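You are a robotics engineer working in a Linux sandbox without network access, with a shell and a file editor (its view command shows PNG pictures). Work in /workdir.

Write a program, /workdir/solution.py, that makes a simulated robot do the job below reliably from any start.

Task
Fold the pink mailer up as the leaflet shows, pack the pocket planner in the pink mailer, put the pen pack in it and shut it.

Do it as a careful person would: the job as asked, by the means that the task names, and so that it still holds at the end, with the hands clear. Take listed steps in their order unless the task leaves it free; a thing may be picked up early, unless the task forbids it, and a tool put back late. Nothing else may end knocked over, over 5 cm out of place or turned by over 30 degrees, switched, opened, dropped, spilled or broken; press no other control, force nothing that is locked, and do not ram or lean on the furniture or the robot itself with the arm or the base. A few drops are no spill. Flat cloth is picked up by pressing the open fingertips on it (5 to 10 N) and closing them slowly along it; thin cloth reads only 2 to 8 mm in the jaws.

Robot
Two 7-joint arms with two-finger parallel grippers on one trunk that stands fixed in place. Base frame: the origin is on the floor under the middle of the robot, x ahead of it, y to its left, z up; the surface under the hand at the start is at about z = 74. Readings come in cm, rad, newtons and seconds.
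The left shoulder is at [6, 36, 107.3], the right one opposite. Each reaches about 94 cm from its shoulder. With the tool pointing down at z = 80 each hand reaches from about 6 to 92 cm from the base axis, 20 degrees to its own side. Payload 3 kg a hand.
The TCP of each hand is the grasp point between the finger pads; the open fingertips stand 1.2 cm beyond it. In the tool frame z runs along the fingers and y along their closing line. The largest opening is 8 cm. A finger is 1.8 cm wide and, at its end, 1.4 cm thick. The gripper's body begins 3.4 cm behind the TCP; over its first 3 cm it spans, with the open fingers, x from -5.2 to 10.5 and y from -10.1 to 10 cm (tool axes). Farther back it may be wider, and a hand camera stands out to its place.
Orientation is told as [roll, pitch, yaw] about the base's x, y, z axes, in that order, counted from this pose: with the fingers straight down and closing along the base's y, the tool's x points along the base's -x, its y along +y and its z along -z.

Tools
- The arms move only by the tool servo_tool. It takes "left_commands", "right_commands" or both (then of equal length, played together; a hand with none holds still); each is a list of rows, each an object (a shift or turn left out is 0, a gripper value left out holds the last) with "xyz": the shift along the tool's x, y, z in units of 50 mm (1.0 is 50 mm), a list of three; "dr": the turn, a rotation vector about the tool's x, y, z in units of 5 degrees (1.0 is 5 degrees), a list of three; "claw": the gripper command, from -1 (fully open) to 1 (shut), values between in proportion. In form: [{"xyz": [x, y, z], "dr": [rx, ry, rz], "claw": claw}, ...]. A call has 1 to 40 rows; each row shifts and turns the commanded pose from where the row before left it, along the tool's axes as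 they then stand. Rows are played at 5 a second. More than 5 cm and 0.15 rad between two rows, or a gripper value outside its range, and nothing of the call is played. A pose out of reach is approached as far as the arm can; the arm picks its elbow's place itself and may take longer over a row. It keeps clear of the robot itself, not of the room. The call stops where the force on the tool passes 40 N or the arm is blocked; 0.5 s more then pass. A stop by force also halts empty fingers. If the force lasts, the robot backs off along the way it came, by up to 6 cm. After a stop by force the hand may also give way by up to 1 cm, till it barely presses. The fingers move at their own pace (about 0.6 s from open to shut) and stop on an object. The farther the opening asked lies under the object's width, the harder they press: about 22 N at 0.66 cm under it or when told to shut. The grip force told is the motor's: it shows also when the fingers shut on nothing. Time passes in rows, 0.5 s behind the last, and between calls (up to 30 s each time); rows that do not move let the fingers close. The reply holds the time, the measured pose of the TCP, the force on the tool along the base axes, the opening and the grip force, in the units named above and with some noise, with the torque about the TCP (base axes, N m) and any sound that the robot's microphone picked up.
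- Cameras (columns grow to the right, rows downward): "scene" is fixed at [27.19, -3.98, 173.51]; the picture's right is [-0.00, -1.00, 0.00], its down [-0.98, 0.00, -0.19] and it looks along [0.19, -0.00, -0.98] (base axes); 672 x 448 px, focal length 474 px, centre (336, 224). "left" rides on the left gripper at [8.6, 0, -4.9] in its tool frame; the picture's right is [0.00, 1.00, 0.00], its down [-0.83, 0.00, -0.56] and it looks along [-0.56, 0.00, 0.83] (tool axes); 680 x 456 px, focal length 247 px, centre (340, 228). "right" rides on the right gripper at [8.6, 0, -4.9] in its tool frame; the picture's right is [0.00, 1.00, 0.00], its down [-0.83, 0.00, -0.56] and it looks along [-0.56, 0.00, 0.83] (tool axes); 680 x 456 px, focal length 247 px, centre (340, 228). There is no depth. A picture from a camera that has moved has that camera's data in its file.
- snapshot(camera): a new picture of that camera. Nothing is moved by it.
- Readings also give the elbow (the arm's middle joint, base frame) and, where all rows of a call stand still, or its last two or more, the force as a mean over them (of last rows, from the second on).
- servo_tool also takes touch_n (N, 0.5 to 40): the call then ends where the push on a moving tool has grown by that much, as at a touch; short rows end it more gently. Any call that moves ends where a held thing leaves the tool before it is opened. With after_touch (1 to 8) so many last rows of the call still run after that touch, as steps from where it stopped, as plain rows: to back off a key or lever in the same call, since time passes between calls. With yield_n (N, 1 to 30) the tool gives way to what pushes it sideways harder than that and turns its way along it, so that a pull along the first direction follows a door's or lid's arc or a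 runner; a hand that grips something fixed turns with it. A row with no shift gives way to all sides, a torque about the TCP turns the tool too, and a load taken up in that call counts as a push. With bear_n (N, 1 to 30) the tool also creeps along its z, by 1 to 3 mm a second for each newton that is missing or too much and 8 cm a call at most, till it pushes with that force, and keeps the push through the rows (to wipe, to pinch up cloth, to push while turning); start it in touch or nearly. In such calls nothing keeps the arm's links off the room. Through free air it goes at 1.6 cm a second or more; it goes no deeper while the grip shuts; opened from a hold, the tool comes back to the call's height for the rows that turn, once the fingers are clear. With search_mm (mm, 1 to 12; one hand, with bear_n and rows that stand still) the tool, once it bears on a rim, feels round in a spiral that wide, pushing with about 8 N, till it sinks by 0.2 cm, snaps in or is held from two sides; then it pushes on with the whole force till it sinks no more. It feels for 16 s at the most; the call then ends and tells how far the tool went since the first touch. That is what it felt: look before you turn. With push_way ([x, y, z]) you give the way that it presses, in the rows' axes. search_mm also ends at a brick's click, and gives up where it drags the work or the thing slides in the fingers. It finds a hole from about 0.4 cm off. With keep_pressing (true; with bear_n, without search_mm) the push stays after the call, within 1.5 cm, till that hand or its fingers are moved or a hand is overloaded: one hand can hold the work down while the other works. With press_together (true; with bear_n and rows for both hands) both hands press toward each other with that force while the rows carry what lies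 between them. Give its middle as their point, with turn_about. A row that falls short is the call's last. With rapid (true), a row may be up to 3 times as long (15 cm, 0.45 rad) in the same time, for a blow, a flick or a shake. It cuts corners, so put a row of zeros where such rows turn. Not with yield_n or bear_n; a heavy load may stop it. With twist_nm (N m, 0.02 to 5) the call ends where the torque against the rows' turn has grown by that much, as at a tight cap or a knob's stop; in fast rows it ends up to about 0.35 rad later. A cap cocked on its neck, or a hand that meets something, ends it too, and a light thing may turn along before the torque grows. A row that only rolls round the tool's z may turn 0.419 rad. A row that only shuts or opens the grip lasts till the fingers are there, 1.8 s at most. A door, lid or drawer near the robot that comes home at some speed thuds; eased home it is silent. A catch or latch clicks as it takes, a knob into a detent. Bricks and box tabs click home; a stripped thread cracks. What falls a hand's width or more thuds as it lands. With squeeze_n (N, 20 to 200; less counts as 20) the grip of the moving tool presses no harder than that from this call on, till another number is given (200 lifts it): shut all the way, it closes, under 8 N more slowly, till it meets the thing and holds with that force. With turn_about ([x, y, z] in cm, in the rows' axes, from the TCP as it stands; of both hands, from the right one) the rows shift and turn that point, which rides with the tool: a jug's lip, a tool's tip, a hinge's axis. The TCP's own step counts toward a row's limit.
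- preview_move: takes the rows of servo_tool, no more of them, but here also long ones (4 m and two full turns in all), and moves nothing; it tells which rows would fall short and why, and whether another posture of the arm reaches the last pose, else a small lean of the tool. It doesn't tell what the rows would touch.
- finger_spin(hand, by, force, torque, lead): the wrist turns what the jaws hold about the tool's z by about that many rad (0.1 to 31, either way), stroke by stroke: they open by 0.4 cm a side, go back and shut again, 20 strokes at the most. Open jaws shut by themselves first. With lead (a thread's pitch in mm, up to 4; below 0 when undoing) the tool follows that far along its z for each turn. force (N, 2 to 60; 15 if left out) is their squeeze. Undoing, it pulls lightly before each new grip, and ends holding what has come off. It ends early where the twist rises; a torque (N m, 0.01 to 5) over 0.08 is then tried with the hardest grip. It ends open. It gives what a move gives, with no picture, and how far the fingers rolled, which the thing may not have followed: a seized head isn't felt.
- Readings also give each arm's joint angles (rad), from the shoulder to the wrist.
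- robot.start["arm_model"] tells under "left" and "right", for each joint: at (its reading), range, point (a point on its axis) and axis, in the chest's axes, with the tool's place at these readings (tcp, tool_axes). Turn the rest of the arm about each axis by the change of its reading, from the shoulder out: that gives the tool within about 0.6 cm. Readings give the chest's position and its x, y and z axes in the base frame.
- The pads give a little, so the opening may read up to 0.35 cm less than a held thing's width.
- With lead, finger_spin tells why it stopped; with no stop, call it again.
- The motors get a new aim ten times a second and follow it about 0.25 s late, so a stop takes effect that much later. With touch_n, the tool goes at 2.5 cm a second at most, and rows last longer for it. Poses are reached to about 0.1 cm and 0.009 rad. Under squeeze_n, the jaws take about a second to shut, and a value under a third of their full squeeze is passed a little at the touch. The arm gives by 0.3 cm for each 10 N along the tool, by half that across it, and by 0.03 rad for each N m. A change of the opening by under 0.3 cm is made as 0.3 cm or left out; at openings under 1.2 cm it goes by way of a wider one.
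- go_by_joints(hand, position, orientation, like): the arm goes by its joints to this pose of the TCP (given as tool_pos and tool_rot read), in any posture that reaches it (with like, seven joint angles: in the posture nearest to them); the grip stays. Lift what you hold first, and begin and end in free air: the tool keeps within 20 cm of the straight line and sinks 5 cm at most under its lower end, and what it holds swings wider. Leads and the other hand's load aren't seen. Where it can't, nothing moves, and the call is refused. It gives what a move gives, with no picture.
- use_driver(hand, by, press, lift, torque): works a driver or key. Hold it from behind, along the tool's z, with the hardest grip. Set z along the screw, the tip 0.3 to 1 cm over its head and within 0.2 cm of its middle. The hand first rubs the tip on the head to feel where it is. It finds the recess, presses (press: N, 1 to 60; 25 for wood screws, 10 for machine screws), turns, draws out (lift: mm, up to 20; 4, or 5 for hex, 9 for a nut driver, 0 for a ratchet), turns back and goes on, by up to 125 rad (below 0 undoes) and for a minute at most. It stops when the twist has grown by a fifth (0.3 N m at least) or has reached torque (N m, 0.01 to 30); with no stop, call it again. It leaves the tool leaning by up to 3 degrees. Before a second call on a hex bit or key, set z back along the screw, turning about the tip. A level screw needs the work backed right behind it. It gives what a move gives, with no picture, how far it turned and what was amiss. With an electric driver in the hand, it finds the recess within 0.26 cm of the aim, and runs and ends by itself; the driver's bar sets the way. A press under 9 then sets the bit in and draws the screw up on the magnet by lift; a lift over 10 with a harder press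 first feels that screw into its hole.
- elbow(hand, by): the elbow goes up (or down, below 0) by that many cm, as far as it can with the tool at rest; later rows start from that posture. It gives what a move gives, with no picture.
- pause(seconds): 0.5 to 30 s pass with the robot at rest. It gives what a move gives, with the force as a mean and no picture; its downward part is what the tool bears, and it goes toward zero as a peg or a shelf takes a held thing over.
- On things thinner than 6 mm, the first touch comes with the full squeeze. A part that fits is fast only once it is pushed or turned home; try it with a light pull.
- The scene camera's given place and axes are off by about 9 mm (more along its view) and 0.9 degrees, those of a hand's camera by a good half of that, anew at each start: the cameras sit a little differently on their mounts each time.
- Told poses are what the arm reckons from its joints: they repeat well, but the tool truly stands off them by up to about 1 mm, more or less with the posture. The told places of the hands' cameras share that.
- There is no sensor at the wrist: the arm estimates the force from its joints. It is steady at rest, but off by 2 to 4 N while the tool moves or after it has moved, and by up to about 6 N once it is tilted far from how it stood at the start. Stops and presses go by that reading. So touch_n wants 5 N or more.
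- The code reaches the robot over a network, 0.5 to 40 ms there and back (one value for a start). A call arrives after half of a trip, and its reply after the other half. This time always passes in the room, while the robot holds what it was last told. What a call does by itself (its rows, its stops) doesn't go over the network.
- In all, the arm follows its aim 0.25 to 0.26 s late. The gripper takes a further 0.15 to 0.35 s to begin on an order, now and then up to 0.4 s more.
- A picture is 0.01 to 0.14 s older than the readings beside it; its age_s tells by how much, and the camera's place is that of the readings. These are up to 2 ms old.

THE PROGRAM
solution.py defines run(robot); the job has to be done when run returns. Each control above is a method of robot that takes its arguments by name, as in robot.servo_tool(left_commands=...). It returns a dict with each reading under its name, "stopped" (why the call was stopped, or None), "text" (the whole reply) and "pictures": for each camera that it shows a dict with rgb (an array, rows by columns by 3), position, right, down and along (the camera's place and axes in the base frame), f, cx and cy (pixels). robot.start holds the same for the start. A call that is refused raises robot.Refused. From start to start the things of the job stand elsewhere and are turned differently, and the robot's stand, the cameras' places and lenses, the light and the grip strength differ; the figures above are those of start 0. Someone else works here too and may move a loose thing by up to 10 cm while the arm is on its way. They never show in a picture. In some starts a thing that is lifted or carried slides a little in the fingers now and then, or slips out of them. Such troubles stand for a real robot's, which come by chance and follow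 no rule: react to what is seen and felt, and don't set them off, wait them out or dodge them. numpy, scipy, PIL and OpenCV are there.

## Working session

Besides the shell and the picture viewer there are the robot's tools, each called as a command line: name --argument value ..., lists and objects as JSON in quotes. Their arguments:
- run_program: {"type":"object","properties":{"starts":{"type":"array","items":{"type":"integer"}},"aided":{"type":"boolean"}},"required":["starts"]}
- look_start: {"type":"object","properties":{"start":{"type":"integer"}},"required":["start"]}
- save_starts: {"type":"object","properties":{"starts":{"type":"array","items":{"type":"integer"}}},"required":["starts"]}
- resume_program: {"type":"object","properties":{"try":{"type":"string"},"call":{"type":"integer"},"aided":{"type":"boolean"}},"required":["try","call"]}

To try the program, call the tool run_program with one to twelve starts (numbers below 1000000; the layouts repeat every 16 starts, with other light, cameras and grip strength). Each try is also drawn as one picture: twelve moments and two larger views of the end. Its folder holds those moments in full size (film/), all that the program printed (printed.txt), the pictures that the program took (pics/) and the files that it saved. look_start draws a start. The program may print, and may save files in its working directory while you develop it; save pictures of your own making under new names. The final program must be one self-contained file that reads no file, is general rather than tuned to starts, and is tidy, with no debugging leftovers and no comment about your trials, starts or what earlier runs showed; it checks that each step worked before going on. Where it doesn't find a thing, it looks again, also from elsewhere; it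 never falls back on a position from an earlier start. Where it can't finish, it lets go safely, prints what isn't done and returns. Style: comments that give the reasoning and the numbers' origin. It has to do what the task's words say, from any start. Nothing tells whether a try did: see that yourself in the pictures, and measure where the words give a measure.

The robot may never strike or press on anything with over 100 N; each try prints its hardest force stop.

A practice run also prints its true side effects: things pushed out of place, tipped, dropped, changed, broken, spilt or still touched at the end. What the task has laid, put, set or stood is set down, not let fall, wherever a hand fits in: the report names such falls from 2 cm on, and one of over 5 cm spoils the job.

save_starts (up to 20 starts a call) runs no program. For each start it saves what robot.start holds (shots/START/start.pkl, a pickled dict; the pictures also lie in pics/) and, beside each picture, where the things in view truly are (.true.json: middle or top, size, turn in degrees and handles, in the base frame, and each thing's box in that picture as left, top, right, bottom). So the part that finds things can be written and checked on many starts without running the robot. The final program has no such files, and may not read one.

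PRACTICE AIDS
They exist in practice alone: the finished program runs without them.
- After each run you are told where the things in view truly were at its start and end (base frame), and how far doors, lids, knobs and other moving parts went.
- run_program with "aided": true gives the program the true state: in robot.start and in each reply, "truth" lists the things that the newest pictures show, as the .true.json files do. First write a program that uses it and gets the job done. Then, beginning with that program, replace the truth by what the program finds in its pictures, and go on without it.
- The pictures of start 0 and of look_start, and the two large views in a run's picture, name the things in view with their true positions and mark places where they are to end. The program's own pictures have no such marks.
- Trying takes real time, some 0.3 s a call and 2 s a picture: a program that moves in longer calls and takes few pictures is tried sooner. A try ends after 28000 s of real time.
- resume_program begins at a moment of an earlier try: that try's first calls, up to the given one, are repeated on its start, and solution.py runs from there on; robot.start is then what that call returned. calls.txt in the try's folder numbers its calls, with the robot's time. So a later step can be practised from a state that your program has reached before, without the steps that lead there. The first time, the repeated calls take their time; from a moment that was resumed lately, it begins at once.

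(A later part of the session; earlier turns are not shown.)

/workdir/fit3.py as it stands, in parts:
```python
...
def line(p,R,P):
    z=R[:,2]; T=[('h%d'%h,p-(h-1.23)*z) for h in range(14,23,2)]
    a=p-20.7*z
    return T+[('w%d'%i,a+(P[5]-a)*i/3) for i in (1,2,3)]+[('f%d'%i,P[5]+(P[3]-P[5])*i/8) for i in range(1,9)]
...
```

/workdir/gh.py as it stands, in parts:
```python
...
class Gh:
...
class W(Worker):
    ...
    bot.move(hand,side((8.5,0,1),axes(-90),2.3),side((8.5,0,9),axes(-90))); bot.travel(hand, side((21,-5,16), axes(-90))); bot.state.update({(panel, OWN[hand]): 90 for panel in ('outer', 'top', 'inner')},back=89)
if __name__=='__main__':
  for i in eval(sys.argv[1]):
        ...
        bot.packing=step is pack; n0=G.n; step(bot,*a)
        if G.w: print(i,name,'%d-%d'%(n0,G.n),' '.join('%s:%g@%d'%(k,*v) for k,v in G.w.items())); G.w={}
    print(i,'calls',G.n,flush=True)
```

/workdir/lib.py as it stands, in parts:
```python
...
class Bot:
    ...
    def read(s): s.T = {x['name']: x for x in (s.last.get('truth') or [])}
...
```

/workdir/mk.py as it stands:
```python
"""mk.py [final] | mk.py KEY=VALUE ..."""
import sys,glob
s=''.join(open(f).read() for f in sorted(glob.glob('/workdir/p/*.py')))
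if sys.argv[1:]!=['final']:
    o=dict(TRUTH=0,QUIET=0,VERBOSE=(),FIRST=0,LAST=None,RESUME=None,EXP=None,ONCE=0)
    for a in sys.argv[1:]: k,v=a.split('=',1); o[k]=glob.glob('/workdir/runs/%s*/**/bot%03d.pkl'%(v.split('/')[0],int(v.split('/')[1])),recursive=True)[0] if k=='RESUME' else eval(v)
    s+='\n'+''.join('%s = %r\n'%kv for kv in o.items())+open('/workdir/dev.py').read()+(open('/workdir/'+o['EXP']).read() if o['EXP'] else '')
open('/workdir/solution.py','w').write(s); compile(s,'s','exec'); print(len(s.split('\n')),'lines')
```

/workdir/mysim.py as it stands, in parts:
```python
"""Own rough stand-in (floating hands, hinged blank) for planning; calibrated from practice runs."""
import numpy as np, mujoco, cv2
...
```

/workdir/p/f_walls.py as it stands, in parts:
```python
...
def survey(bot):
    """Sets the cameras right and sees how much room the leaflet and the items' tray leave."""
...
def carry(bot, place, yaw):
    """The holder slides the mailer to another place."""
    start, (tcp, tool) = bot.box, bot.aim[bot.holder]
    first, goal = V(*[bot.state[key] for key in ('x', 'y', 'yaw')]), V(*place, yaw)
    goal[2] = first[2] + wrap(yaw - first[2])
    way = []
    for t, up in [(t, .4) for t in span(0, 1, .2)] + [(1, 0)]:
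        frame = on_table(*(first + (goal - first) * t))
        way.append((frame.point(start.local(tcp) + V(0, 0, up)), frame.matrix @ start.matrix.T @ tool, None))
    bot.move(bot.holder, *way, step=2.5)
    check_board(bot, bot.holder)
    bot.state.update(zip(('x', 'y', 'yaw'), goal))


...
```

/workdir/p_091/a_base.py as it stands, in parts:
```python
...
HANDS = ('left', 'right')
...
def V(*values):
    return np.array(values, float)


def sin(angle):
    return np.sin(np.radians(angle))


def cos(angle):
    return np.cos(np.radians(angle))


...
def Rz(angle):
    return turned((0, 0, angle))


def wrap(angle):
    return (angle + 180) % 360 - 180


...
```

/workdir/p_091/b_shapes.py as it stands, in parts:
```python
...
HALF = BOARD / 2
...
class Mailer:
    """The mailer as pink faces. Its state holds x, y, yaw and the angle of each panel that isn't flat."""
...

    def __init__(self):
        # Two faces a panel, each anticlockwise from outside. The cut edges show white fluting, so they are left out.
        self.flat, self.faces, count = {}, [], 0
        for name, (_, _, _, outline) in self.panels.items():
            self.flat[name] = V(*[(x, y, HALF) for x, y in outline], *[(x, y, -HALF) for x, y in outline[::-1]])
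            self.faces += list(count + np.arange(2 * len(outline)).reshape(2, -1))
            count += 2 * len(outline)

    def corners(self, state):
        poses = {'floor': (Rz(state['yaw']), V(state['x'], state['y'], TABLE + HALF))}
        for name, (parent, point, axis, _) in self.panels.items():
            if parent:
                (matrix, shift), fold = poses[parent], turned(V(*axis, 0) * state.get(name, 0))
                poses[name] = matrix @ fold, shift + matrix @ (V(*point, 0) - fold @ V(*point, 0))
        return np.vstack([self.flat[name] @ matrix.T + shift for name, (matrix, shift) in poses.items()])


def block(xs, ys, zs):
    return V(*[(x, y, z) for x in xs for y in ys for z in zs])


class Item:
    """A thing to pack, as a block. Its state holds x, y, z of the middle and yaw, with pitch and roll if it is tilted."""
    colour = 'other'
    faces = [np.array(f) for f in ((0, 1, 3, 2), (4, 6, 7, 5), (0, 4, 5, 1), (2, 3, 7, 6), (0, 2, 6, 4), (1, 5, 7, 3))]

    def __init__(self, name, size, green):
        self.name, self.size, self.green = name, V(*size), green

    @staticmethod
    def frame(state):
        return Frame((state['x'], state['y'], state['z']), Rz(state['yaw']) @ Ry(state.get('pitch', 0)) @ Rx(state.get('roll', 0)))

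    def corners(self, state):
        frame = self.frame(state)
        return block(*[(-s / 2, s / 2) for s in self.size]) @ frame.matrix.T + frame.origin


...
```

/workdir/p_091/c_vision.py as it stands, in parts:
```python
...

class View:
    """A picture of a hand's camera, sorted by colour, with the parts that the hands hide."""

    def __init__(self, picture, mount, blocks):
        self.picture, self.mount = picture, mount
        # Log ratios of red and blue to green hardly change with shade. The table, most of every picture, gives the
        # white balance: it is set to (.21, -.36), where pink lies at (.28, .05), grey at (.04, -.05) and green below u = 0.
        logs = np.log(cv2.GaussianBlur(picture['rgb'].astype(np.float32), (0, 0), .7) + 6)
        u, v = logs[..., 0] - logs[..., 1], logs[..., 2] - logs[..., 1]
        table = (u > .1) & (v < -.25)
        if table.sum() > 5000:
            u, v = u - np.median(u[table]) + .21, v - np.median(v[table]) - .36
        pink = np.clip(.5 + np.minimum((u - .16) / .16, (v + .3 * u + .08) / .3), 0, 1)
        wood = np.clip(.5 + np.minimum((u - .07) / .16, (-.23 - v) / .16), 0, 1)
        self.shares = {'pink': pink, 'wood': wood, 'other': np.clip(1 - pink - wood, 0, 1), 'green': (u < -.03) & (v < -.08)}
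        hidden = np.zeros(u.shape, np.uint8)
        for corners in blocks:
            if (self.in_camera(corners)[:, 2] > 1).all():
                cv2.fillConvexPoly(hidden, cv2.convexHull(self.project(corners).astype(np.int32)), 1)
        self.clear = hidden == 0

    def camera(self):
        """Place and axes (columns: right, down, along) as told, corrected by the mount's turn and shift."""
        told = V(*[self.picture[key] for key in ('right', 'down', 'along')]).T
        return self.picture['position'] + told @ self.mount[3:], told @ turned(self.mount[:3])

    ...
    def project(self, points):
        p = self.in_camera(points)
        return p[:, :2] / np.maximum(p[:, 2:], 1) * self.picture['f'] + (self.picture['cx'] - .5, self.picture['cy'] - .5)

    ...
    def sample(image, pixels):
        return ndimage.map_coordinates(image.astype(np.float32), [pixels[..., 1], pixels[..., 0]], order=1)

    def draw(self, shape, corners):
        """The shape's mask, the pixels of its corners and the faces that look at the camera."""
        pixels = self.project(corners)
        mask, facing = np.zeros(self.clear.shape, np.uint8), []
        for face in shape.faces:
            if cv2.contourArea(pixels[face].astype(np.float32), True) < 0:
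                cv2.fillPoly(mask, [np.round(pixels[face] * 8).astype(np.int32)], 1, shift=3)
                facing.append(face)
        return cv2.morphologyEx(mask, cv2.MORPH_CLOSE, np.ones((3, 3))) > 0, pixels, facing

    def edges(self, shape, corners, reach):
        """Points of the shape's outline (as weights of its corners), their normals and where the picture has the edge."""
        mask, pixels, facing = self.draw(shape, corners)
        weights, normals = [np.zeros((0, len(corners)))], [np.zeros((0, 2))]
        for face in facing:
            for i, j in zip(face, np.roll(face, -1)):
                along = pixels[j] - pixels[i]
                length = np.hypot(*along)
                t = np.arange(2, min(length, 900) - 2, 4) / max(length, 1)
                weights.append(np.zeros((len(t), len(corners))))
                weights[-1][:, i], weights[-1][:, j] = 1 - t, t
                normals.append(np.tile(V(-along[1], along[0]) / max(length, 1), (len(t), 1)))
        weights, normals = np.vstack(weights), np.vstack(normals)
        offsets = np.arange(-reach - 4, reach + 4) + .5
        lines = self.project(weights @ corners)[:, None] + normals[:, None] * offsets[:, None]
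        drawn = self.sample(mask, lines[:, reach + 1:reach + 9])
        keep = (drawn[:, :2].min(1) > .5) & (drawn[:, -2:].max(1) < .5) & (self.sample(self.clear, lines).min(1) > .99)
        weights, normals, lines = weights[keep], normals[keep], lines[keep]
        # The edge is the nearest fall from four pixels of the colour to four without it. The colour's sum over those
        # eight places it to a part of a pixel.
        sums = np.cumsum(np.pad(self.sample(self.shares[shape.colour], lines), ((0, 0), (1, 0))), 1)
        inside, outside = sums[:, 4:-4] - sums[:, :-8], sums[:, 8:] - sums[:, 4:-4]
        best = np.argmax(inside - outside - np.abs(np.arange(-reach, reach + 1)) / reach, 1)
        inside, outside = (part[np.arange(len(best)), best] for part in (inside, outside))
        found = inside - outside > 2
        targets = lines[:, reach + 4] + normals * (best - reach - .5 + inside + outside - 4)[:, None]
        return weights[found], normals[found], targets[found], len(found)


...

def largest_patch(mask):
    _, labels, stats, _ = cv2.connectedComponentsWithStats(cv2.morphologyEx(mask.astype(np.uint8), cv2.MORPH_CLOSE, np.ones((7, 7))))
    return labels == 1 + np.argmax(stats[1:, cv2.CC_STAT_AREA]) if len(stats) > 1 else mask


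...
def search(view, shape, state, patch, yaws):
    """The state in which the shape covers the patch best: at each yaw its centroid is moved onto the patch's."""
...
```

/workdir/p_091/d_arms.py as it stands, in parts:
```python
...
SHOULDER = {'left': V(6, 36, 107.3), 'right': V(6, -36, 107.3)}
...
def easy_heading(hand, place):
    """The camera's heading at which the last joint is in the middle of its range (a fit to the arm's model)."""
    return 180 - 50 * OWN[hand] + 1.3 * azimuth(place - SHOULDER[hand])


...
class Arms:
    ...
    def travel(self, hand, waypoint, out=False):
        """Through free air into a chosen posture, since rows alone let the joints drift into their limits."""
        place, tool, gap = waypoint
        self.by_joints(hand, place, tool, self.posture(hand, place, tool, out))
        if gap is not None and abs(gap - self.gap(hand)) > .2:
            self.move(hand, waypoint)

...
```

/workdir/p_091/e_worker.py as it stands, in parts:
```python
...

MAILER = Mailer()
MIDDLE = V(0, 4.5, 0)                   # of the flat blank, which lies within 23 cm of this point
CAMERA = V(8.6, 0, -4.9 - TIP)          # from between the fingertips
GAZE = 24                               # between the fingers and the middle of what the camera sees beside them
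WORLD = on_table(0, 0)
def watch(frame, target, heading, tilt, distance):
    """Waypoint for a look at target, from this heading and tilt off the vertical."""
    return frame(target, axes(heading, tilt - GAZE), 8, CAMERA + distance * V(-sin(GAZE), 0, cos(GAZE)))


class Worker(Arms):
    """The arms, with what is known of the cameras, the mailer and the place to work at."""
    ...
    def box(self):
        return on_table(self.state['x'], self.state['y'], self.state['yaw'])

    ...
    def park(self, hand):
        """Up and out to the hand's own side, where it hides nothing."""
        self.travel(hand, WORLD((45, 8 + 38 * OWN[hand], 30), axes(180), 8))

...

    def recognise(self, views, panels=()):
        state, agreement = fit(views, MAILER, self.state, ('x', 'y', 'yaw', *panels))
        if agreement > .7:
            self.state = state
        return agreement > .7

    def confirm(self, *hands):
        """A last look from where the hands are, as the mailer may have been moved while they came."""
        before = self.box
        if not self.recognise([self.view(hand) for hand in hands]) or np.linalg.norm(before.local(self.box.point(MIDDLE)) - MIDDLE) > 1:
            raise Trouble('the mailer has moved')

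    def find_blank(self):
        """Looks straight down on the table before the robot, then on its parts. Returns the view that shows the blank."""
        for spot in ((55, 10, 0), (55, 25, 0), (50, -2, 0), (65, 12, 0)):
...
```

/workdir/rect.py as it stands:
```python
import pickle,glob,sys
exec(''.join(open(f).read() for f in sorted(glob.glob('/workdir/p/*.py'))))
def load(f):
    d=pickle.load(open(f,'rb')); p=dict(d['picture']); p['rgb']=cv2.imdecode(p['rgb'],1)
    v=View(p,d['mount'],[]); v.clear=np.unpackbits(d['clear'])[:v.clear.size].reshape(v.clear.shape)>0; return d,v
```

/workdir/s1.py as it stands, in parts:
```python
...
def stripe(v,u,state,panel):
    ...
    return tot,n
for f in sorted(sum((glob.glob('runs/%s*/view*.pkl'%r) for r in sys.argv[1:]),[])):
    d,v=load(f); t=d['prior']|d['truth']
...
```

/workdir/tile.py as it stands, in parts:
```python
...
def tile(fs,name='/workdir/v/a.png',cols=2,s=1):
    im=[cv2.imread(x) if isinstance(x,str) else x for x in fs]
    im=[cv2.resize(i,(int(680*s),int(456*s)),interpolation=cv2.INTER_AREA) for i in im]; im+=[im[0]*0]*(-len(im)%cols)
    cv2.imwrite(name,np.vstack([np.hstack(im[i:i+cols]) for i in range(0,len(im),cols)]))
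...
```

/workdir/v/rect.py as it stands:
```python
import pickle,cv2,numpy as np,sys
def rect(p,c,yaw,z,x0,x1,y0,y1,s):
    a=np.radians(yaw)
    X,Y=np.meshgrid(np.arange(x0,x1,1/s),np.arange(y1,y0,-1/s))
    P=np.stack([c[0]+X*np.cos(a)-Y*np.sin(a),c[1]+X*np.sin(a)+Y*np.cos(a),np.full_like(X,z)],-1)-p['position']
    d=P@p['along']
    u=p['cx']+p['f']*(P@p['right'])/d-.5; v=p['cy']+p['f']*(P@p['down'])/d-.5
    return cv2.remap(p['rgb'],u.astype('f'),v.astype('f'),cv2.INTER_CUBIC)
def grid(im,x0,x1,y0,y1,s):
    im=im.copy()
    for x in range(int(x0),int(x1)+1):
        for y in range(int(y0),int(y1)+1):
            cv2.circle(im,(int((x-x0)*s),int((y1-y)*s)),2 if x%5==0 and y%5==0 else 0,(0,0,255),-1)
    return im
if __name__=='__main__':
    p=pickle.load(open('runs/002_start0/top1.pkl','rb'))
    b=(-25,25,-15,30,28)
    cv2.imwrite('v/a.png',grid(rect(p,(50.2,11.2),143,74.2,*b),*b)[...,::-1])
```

```bash
cd /workdir; python - <<'E'
s=open('p/b_shapes.py').read()
a=s.index("    def __init__(self):\n        # Two faces"); b=s.index("    def corners(self, state):\n        poses")
s=s[:a]+'''    def __init__(self):
        # Two faces a panel, each anticlockwise from outside. The cut edges show white fluting, so they are kept apart:
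        # rims has those of the panels whose angle can't always be told from the outline.
        self.flat, self.faces, self.rims, count = {}, [], {}, 0
        for name, (_, point, axis, outline) in self.panels.items():
            self.flat[name] = V(*[(x, y, HALF) for x, y in outline], *[(x, y, -HALF) for x, y in outline[::-1]])
            upper, lower = count + np.arange(2 * len(outline)).reshape(2, -1)
            self.faces += [upper, lower]
            count += 2 * len(outline)
            if name in ('front', 'tuck') or name[0] in ('front ear', 'back ear', 'wing'):
                free = np.abs((V(*outline) - point) @ (axis[1], -axis[0])) > .1
                self.rims[name] = [[upper[i], upper[i - 1], lower[-i], lower[-i - 1]] for i in range(len(outline))
                                   if free[i] and free[i - 1] or name != 'front' and (free[i] or free[i - 1])]

'''+s[b:]
s=s.replace("    colour = 'other'\n","    colour, rims = 'other', {}\n")
open('p/b_shapes.py','w').write(s)

s=open('p/c_vision.py').read()
s=s.replace("        hidden = np.zeros(u.shape, np.uint8)\n","        self.redness, hidden = u, np.zeros(u.shape, np.uint8)\n")
a=s.index("    def edges(self"); b=s.index("def largest_patch(")
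s=s[:a]+'''    def crossings(self, corners, lines, offsets):
        """Points every four pixels on lines (pairs of weights of the corners), their normals, and pixels along those."""
        weights, normals = [np.zeros((0, len(corners)))], [np.zeros((0, 2))]
        for first, last in lines:
            along = np.diff(self.project(V(first, last) @ corners), axis=0)[0]
            length = max(1, np.hypot(*along))
            t = np.arange(2, min(length, 900) - 2, 4)[:, None] / length
            weights.append(first + t * (last - first))
            normals.append(np.tile(V(-along[1], along[0]) / length, (len(t), 1)))
        weights, normals = np.vstack(weights), np.vstack(normals)
        pixels = self.project(weights @ corners)[:, None] + normals[:, None] * offsets[:, None]
        keep = self.sample(self.clear, pixels).min(1) > .99
        return weights[keep], normals[keep], pixels[keep]

    def edges(self, shape, corners, reach):
        """Points of the shape's outline, their normals, where the picture has the edge, and how many were looked for."""
        mask, facing = self.draw(shape, corners)
        unit = np.eye(len(corners))
        lines = [(unit[i], unit[j]) for face in facing for i, j in zip(face, np.roll(face, -1))]
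        weights, normals, pixels = self.crossings(corners, lines, np.arange(-reach - 4, reach + 4) + .5)
        drawn = self.sample(mask, pixels[:, reach + 1:reach + 9])
        keep = (drawn[:, :2].min(1) > .5) & (drawn[:, -2:].max(1) < .5)
        weights, normals, pixels = weights[keep], normals[keep], pixels[keep]
        # The edge is the nearest fall from four pixels of the colour to four without it. The colour's sum over those
        # eight places it to a part of a pixel.
        sums = np.cumsum(np.pad(self.sample(self.shares[shape.colour], pixels), ((0, 0), (1, 0))), 1)
        inside, outside = sums[:, 4:-4] - sums[:, :-8], sums[:, 8:] - sums[:, 4:-4]
        best = np.argmax(inside - outside - np.abs(np.arange(-reach, reach + 1)) / reach, 1)
        inside, outside = (part[np.arange(len(best)), best] for part in (inside, outside))
        found = inside - outside > 2
        targets = pixels[:, reach + 4] + normals * (best - reach - .5 + inside + outside - 4)[:, None]
        return weights[found], normals[found], targets[found], len(found)

    def stripes(self, rims, corners, reach):
        """Likewise for the cut edges that face the camera: they show as stripes that are less red than both their sides."""
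        unit, at = np.eye(len(corners)), self.project(corners).astype(np.float32)
        lines = [((unit[a] + unit[d]) / 2, (unit[b] + unit[c]) / 2) for a, b, c, d in rims
                 if cv2.contourArea(at[[a, b, c, d]], True) < -.7 * np.hypot(*(at[a] - at[b]))]
        weights, normals, pixels = self.crossings(corners, lines, np.arange(-reach - 3, reach + 3.1, .5))
        red = self.sample(self.redness, pixels)
        depth = np.minimum(red[:, :-12], red[:, 12:]) - red[:, 6:-6]
        found = depth.max(1) > .07
        return weights[found], normals[found], pixels[np.arange(len(red)), depth.argmax(1) + 6][found]


def fit(views, shape, state, free, reaches=(20, 10, 5, 4), mounts=()):
    """Moves the shape's outline and rims onto those in the views, by the free parts of the state and the given mounts.

    Returns the state and the share of the visible outline that lies within two pixels of an edge."""
    state = {key: 0 for key in free} | state
    first = V(*[state[key] for key in free], *np.ravel(mounts), 0)
    # Weak pulls keep what the views don't show where it was. The last unknown is how far blur has spread the colour.
    pull = V(*[.5 if key in ('x', 'y', 'z') else .1 for key in free], *[2] * (6 * len(mounts)), 2)
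    rims = sum(shape.rims.values(), [])

    def gaps(corners, matches):
        return np.concatenate([((view.project(weights @ corners) - targets) * normals).sum(1)
                               for view, (weights, normals, targets, *_) in zip(views, matches)])

    def misfit(values):
        state.update(zip(free, values))
        for mount, part in zip(mounts, values[len(free):-1].reshape(-1, 6)):
            mount[:] = part
        corners = shape.corners(state)
        return np.r_[gaps(corners, edges) + values[-1], gaps(corners, stripes), pull * (values - first)]

    values = first
    for reach in reaches:
        edges = [view.edges(shape, shape.corners(state), reach) for view in views]
        stripes = [view.stripes(rims * (reach < 6), shape.corners(state), 3) for view in views]
        values = least_squares(misfit, values, loss='soft_l1' if reach > 5 else 'cauchy', f_scale=max(.7, reach / 10), max_nfev=12).x
        close = np.abs(misfit(values)[:sum(len(match[0]) for match in edges)]) < 2
    return state, close.sum() / max(40, sum(match[3] for match in edges))


def swing_panel(views, state, panel):
    """The angle of one panel at which the mailer covers most pink and least else, and its rim lies on most of a stripe."""
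    def score(angle):
        corners = MAILER.corners(state | {panel: angle})
        return sum(((2 * view.shares['pink'] - 1) * view.clear)[view.draw(MAILER, corners)[0]].sum()
                   + 60 * len(view.stripes(MAILER.rims.get(panel, []), corners, 1)[0]) for view in views) \\
            - 2 * abs(angle - state.get(panel, 0))

    return max(np.arange(-88. if panel == 'lid' else -20., 128, 4), key=score)


def fit_mailer(views, state, panels):
    state = fit(views, MAILER, state, PLACE, (20, 10, 5))[0]
    for panel in panels:
        state[panel] = swing_panel(views, state, panel)
    return fit(views, MAILER, state, (*PLACE, *panels), (10, 5, 4))


'''+s[b:]
s=s.replace('''        """The shape's mask, the pixels of its corners and the faces that look at the camera."""''','''        """The shape's mask and the faces that look at the camera."""''').replace("np.ones((3, 3))) > 0, pixels, facing","np.ones((3, 3))) > 0, facing")
s=s.replace("('x', 'y', 'yaw')","PLACE").replace("class View:","PLACE = 'x', 'y', 'yaw'\n\n\nclass View:")
open('p/c_vision.py','w').write(s)
s=open('p/b_shapes.py').read()
s=s.replace("def block(xs","MAILER = Mailer()\n\n\ndef block(xs"); open('p/b_shapes.py','w').write(s)
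s=open('p/e_worker.py').read()
s=s.replace("MAILER = Mailer()\n","").replace("('x', 'y', 'yaw')","PLACE")
a=s.index("    def recognise("); b=s.index("    def confirm(")
s=s[:a]+'''    def recognise(self, views, panels=()):
        """Fits the mailer where it was, and else where the newest views have most pink."""
        fits = [fit_mailer(views, self.state, panels)]
        for view in views[-2:]:
            if max(agreement for _, agreement in fits) < .8:
                patch = largest_patch((view.shares['pink'] > .5) & view.clear)
                moved = search(view, MAILER, self.state, patch, self.state['yaw'] + np.arange(-60, 61, 10))
                fits.append(fit_mailer(views, moved, panels))
        state, self.agreement = max(fits, key=lambda entry: entry[1])
        if self.agreement > .7:
            self.state = state
        return self.agreement > .7

'''+s[b:]
open('p/e_worker.py','w').write(s)
s=open('p/f_walls.py').read()
s=s.replace("('x', 'y', 'yaw')","PLACE"); open('p/f_walls.py','w').write(s)
E
cat > ev.py <<'E'
"""ev.py MODE runs... : replays the looks"""
exec(open('rect.py').read())
import time,os
np.set_printoptions(precision=2,suppress=True,linewidth=200)
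rng=np.random.default_rng(1)
def short(k): return k[0].upper() if isinstance(k, str) else {'front ear': 'f', 'back ear': 'b', 'outer': 'O', 'top': 'T', 'inner': 'I', 'wing': 'W'}[k[0]] + '+-'[k[1] < 0]
mode=sys.argv[1]
for f in sorted(sum((glob.glob('runs/%s*/look*.pkl'%r) for r in sys.argv[2:]),[])):
    L=pickle.load(open(f,'rb')); vs=[load(os.path.dirname(f)+'/view%03d.pkl'%n)[1] for n in L['views']]; t=L['prior']|L['truth']
    b=Worker.__new__(Worker); b.state=dict(L['prior'])
    if 'm' in mode:
        if not L['panels']: continue
        a=rng.uniform(0,360); r=rng.uniform(2,10); b.state['x']+=r*cos(a); b.state['y']+=r*sin(a); b.state['yaw']+=rng.uniform(-25,25)
    if 'p' in mode:
        if not L['panels']: continue
        k=L['panels'][rng.integers(len(L['panels']))]; b.state[k]=b.state.get(k,0)+rng.choice([-1,1])*rng.uniform(20,50)
    t0=time.time(); ok=b.recognise(vs,L['panels']); e=V(b.state['x']-t['x'],b.state['y']-t['y'],wrap(b.state['yaw']-t['yaw']))
    bad=[k for k in L['panels'] if abs(b.state.get(k,0)-t.get(k,0))>3.5]
    if 'q' not in mode or b.agreement<.8 or np.abs(e/V(1,1,5)).max()>.25 or bad:
        print(f[5:17],f[-7:-4],L['step'][:18],len(vs),'%.2f'%b.agreement,e,*['%s %.0f/%.0f'%(short(k),b.state.get(k,0),t.get(k,0)) for k in bad],'%.1fs'%(time.time()-t0))
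E
python ev.py n 091
```

```text
091_start13/ 162 folding the left b 2 0.79 [0.01 0.06 0.35] B 82/86 L 6/1 2.9s
091_start13/ 169 folding the left b 1 0.85 [-0.27 -0.12 -0.63] 0.6s
091_start13/ 177 folding the left b 1 0.95 [-0.21 -0.19 -0.46] 0.7s
091_start13/ 179 folding the left f 1 0.93 [-0.23 -0.21 -0.42] 0.6s
091_start13/ 186 folding the left f 1 0.85 [-0.15 -0.22 -0.53] 0.5s
091_start13/ 188 folding the right  1 0.90 [-0.06 -0.22 -0.29] F 85/90 0.4s
091_start13/ 198 folding the right  1 0.97 [-0.07  0.1   1.27] 0.4s
091_start13/ 206 folding the right  1 0.96 [-0.05  0.02  1.12] b- 173/88 0.4s
091_start13/ 208 folding the right  1 0.97 [-0.09  0.21  1.2 ] 0.4s
091_start13/ 215 folding the right  1 0.81 [-0.09  0.27  1.19] 0.4s
091_start13/ 217 folding the left s 1 0.96 [-0.    0.3   0.98] F 84/90 L 4/1 0.5s
091_start13/ 227 folding the left s 1 0.95 [-0.16 -0.22 -0.6 ] 0.4s
091_start13/ 257 folding the right  1 0.96 [-0.24 -0.05 -0.97] F 85/90 0.4s
091_start13/ 267 folding the right  1 0.97 [-0.14  0.31  1.33] 0.4s
091_start13/ 301 bending the wings 2 0.83 [-0.12  0.09  0.41] 0.6s
091_start13/ 307 bending the wings 2 0.70 [-0.07  0.06  0.72] 0.9s
091_start13/ 324 creasing the wings 2 0.82 [-0.12  0.02 -0.02] 0.7s
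091_start13/ 330 creasing the wings 2 0.65 [0. 0. 0.] 0.9s
091_start13/ 342 creasing the wings 2 0.84 [-0.09  0.02  0.41] 0.8s
091_start13/ 346 folding the tuck 2 0.82 [-0.08  0.02  0.39] 0.5s
091_start13/ 349 folding the tuck 1 0.76 [-0.24 -0.48 -0.17] 0.4s
091_start13/ 369 folding the tuck 2 0.84 [-0.06  0.1   0.43] 0.5s
091_start13/ 371 packing the pocket 1 0.95 [-0.13 -0.05 -0.53] 0.3s
091_start13/ 385 packing the pen pa 1 0.96 [-0.13 -0.03 -0.52] 0.3s
091_start13/ 407 raising the lid 2 0.84 [-0.05  0.1   0.48] 0.5s
091_start13/ 410 raising the lid 1 0.81 [-0.17 -0.39 -0.27] 0.2s
091_start13/ 426 raising the lid 2 0.83 [-0.11  0.07  0.82] 0.6s
091_start13/ 446 shutting the lid 2 0.83 [-0.05 -0.    0.41] L 108/91 0.4s
```

```bash
cd /workdir; cat > ov2.py <<'E'
"""ov2.py RUN n n : residual arrows (x6) of the true state"""
exec(open('rect.py').read())
d=glob.glob('runs/%s*'%sys.argv[1])[0]; ims=[]
for n in sys.argv[2:]:
    D,v=load(d+'/view%03d.pkl'%int(n)); t=D['prior']|D['truth']; C=MAILER.corners(t); P=v.project(C); im=v.picture['rgb'].copy(); K=2.2
    im=cv2.resize(im,None,fx=K,fy=K,interpolation=cv2.INTER_CUBIC)
    for m,col in ((v.edges(MAILER,C,5),(0,255,0)),(v.stripes(sum(MAILER.rims.values(),[]),C,3),(0,80,255))):
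        p=v.project(m[0]@C); g=((m[2]-p)*m[1]).sum(1)
        for a,nr,x in zip(p,m[1],g):
            A=(a+.5)*K; cv2.line(im,tuple(A.astype(int)),tuple((A+nr*x*K*5).astype(int)),col,1); cv2.circle(im,tuple(A.astype(int)),1,(0,0,0),-1)
    c=(P.min(0)+P.max(0))/2; x0=int(np.clip(c[0]-150,0,380)*K); ims.append(im[:900,x0:x0+660]); print(n,D['mount'].round(2))
cv2.imwrite('v/a.png',np.hstack(ims)[...,::-1])
E
python ov2.py 091 177 206
```

```text
177 [-0.51 -0.29 -0.22 -0.17 -0.11 -0.29]
206 [-0.28  0.69 -0.07  0.02  0.27 -0.31]
```

View /workdir/v/a.png

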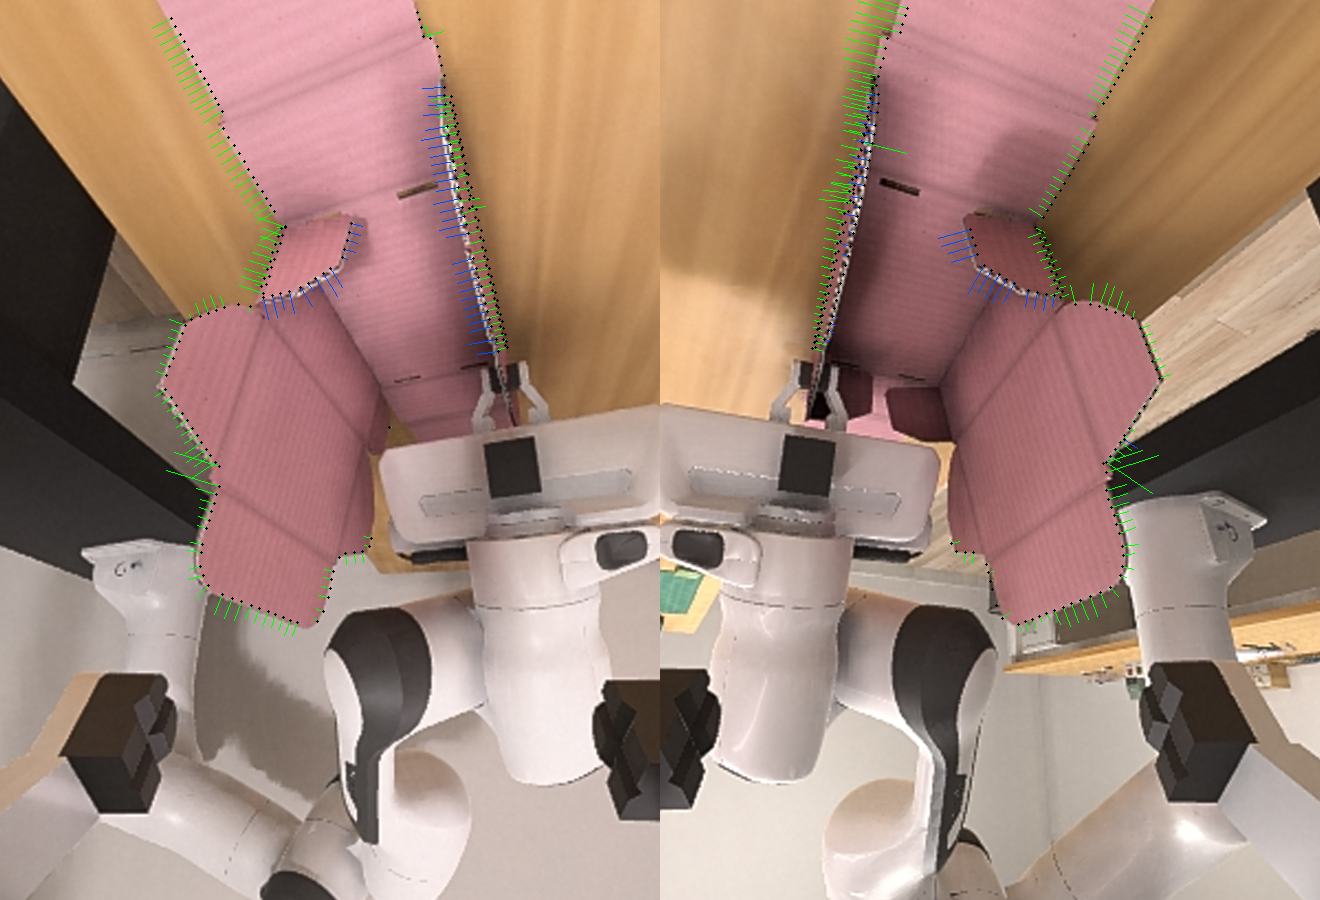

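```bash
cd /workdir; cat > cb.py <<'E'
exec(open('rect.py').read())
np.set_printoptions(precision=2,suppress=True,linewidth=200)
def best_mount(files,extra=False):
    L=[load(f) for f in files]; m=L[-1][0]['mount'].copy(); rims=sum(MAILER.rims.values(),[])
    for d,v in L: v.mount=m; d['t']=d['prior']|d['truth']; d['f']=v.picture['f']
    x=np.r_[m,0,0]
    for reach in (6,4,4):
        M=[(v.edges(MAILER,MAILER.corners(d['t']),reach),v.stripes(rims,MAILER.corners(d['t']),3),MAILER.corners(d['t'])) for d,v in L]
        def res(x):
            m[:]=x[:6]
            for d,v in L: v.picture['f']=d['f']*(1+x[7]*extra/100)
            return np.concatenate([((v.project(e[0]@C)-e[2])*e[1]).sum(1)+x[6]*k for (d,v),(a,b,C) in zip(L,M) for e,k in ((a,1),(b,0))]+[x[7:]*.01])
        r=least_squares(res,x,loss='cauchy'); x=r.x
    return x,np.median(np.abs(r.fun))
for run in (sys.argv[1:]):
  F=sorted(sum((glob.glob('runs/%s*/view*.pkl'%r) for r in run.split(',')),[])); H={f:pickle.load(open(f,'rb')) for f in F}
  for h in HANDS:
    fs=[f for f in F if H[f]['hand']==h and H[f]['truth']]
    flat=[f for f in fs if H[f]['truth'].get('back',0)<45 and H[f]['prior']]; up=[f for f in fs if H[f]['truth'].get('back',0)>45]
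    print(run,h,'calibrated',H[fs[-1]]['mount'])
    for name,s in (('flat',flat),('up',up),('all',flat+up)):
        if s: print('   ',name,len(s),*best_mount(s),*best_mount(s,True))
E
python cb.py 079_start13,091 079_start0
```

```text
079_start13,091 left calibrated [-0.51 -0.29 -0.22 -0.17 -0.11 -0.29]
    flat 17 [-0.45 -0.18 -0.5  -0.08 -0.11 -0.21  1.14  0.  ] 0.5040468896617141 [-0.44 -0.18 -0.5  -0.08 -0.1  -0.19  1.14 -0.08] 0.5028866670927213
    up 31 [-0.35 -0.21 -0.61  0.01 -0.06 -0.57  1.32  0.  ] 0.7201160112514349 [-0.53 -0.27 -0.63  0.04 -0.15 -0.17  1.45 -1.71] 0.6822737691496588
    all 48 [-0.29 -0.28 -0.48  0.01 -0.04 -0.3   1.    0.  ] 0.7594808074717166 [-0.27 -0.3  -0.48  0.02 -0.03 -0.01  1.06 -1.04] 0.756147416370913
079_start13,091 right calibrated [-0.28  0.69 -0.07  0.02  0.27 -0.31]
    flat 9 [-0.23  0.07  0.74  0.27  0.15 -0.26  0.74  0.  ] 0.6602967766546235 [-0.22  0.11  0.74  0.25  0.17 -0.48  0.71  0.75] 0.6314171964371401
    up 28 [-0.06  0.02  0.66  0.3   0.32 -0.36  0.85  0.  ] 0.7316499698046262 [-0.12  0.01  0.67  0.31  0.28 -0.21  0.9  -0.59] 0.722028670064993
    all 37 [-0.13  0.1   0.72  0.24  0.24 -0.3   0.76  0.  ] 0.7286074202332958 [-0.14  0.1   0.72  0.24  0.24 -0.31  0.76  0.04] 0.7331921543511746
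079_start0 left calibrated [-0.57 -0.09 -0.53  0.1   0.23 -0.66]
    flat 10 [-0.28 -0.08 -0.32  0.13  0.32 -0.63  1.15  0.  ] 0.5123304445450243 [-0.22 -0.13 -0.31  0.15  0.35 -0.37  1.22 -0.98] 0.4968774270905689
    up 20 [-0.38  0.01 -0.52  0.11  0.25 -0.89  1.37  0.  ] 0.7326371165176988 [-0.62 -0.08 -0.62  0.17  0.14 -0.47  1.59 -2.01] 0.7457736855962485
    all 30 [-0.26 -0.05 -0.34  0.12  0.32 -0.7   1.16  0.  ] 0.6985159550036699 [-0.26 -0.08 -0.34  0.13  0.31 -0.39  1.22 -1.14] 0.696251962390196
079_start0 right calibrated [-0.    0.4   0.24 -0.47  0.24  0.15]
    flat 7 [ 0.3  -0.02  0.42 -0.23  0.29  0.2   1.27  0.  ] 0.5883403932131814 [ 0.15  0.04  0.41 -0.25  0.22 -0.09  1.21  1.09] 0.543577878194267
    up 22 [ 0.1  -0.42  0.43 -0.09  0.19  0.05  1.08  0.  ] 0.8565849794907185 [ 0.06 -0.44  0.44 -0.08  0.16  0.28  1.07 -0.76] 0.8305130205790321
    all 29 [ 0.36 -0.11  0.5  -0.25  0.3   0.19  0.97  0.  ] 0.784354151490879 [ 0.36 -0.1   0.5  -0.25  0.3   0.18  0.97  0.03] 0.7862997283622707
```

```bash
cd /workdir; cat > x4.py <<'E'
def calibrate(self, hand):
    line = (self.box.point(MIDDLE) - SHOULDER[hand]) * (1, 1, 0)
    middle = SHOULDER[hand] * (1, 1, 0) + line * min(1, 70 / np.linalg.norm(line))
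    h = easy_heading(hand, middle)
    for turn, tilt, across, along, dist in ((0,24,0,0,34),(0,24,14,0,34),(0,24,-14,0,34),(50,35,0,0,34),(-50,35,0,0,34),(0,52,0,0,34),(0,10,0,6,34),(0,30,0,0,22),(0,45,0,-8,34)):
        self.travel(hand, watch(WORLD, middle + Rz(h + turn) @ V(along, across, 0), h + turn, tilt, dist)); self.view(hand)
    self.park(hand)
Worker.calibrate = calibrate
Worker.find_item = lambda s, i: {'y': -28}
E
cat > x4g.py <<'E'
exec(open('gh.py').read().split("if __name__")[0])
exec(open('x4.py').read().replace('Worker.','W.'))
for i in range(16):
    G=Gh(i); free_depth=lambda v: G.leaf; bot=G.bot=W(G); survey(bot); print(i,' '.join('%s:%g@%d'%(k,*v) for k,v in G.w.items()))
E
python x4g.py; python mk.py TRUTH=0 QUIET=1 LAST=1 ONCE=1 "EXP='x4.py'"
```

```text
0 
1 
2 
3 r!!:-1@15 rj4:0@15
4 r!!:-0.7@15 rj4:0@15
5 
6 r!!:-1@15 rj4:0@15
7 r!!:-1@15 rj4:0@15
8 r!!:-0.4@15 rj4:0@15
9 r!!:-1@15 rj4:0@15
10 l!!:-0.1@6 lj4:0@6 r!!:-0.5@17 rj4:0@17
11 
12 r!!:-0.7@15 rj4:0@15
13 r!!:-0.7@15 rj4:0@15
14 
15 r-wall:-4.2@1
1409 lines
```

```bash
cd /workdir; sed -i 's|70 / np|64 / np|' x4.py; python x4g.py | tr '\n' ';'; python mk.py TRUTH=0 QUIET=1 LAST=1 ONCE=1 "EXP='x4.py'"
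```

```text
0 ;1 ;2 ;3 ;4 ;5 ;6 ;7 ;8 ;9 ;10 ;11 ;12 ;13 ;14 ;15 r-wall:-4.2@1;1409 lines
```

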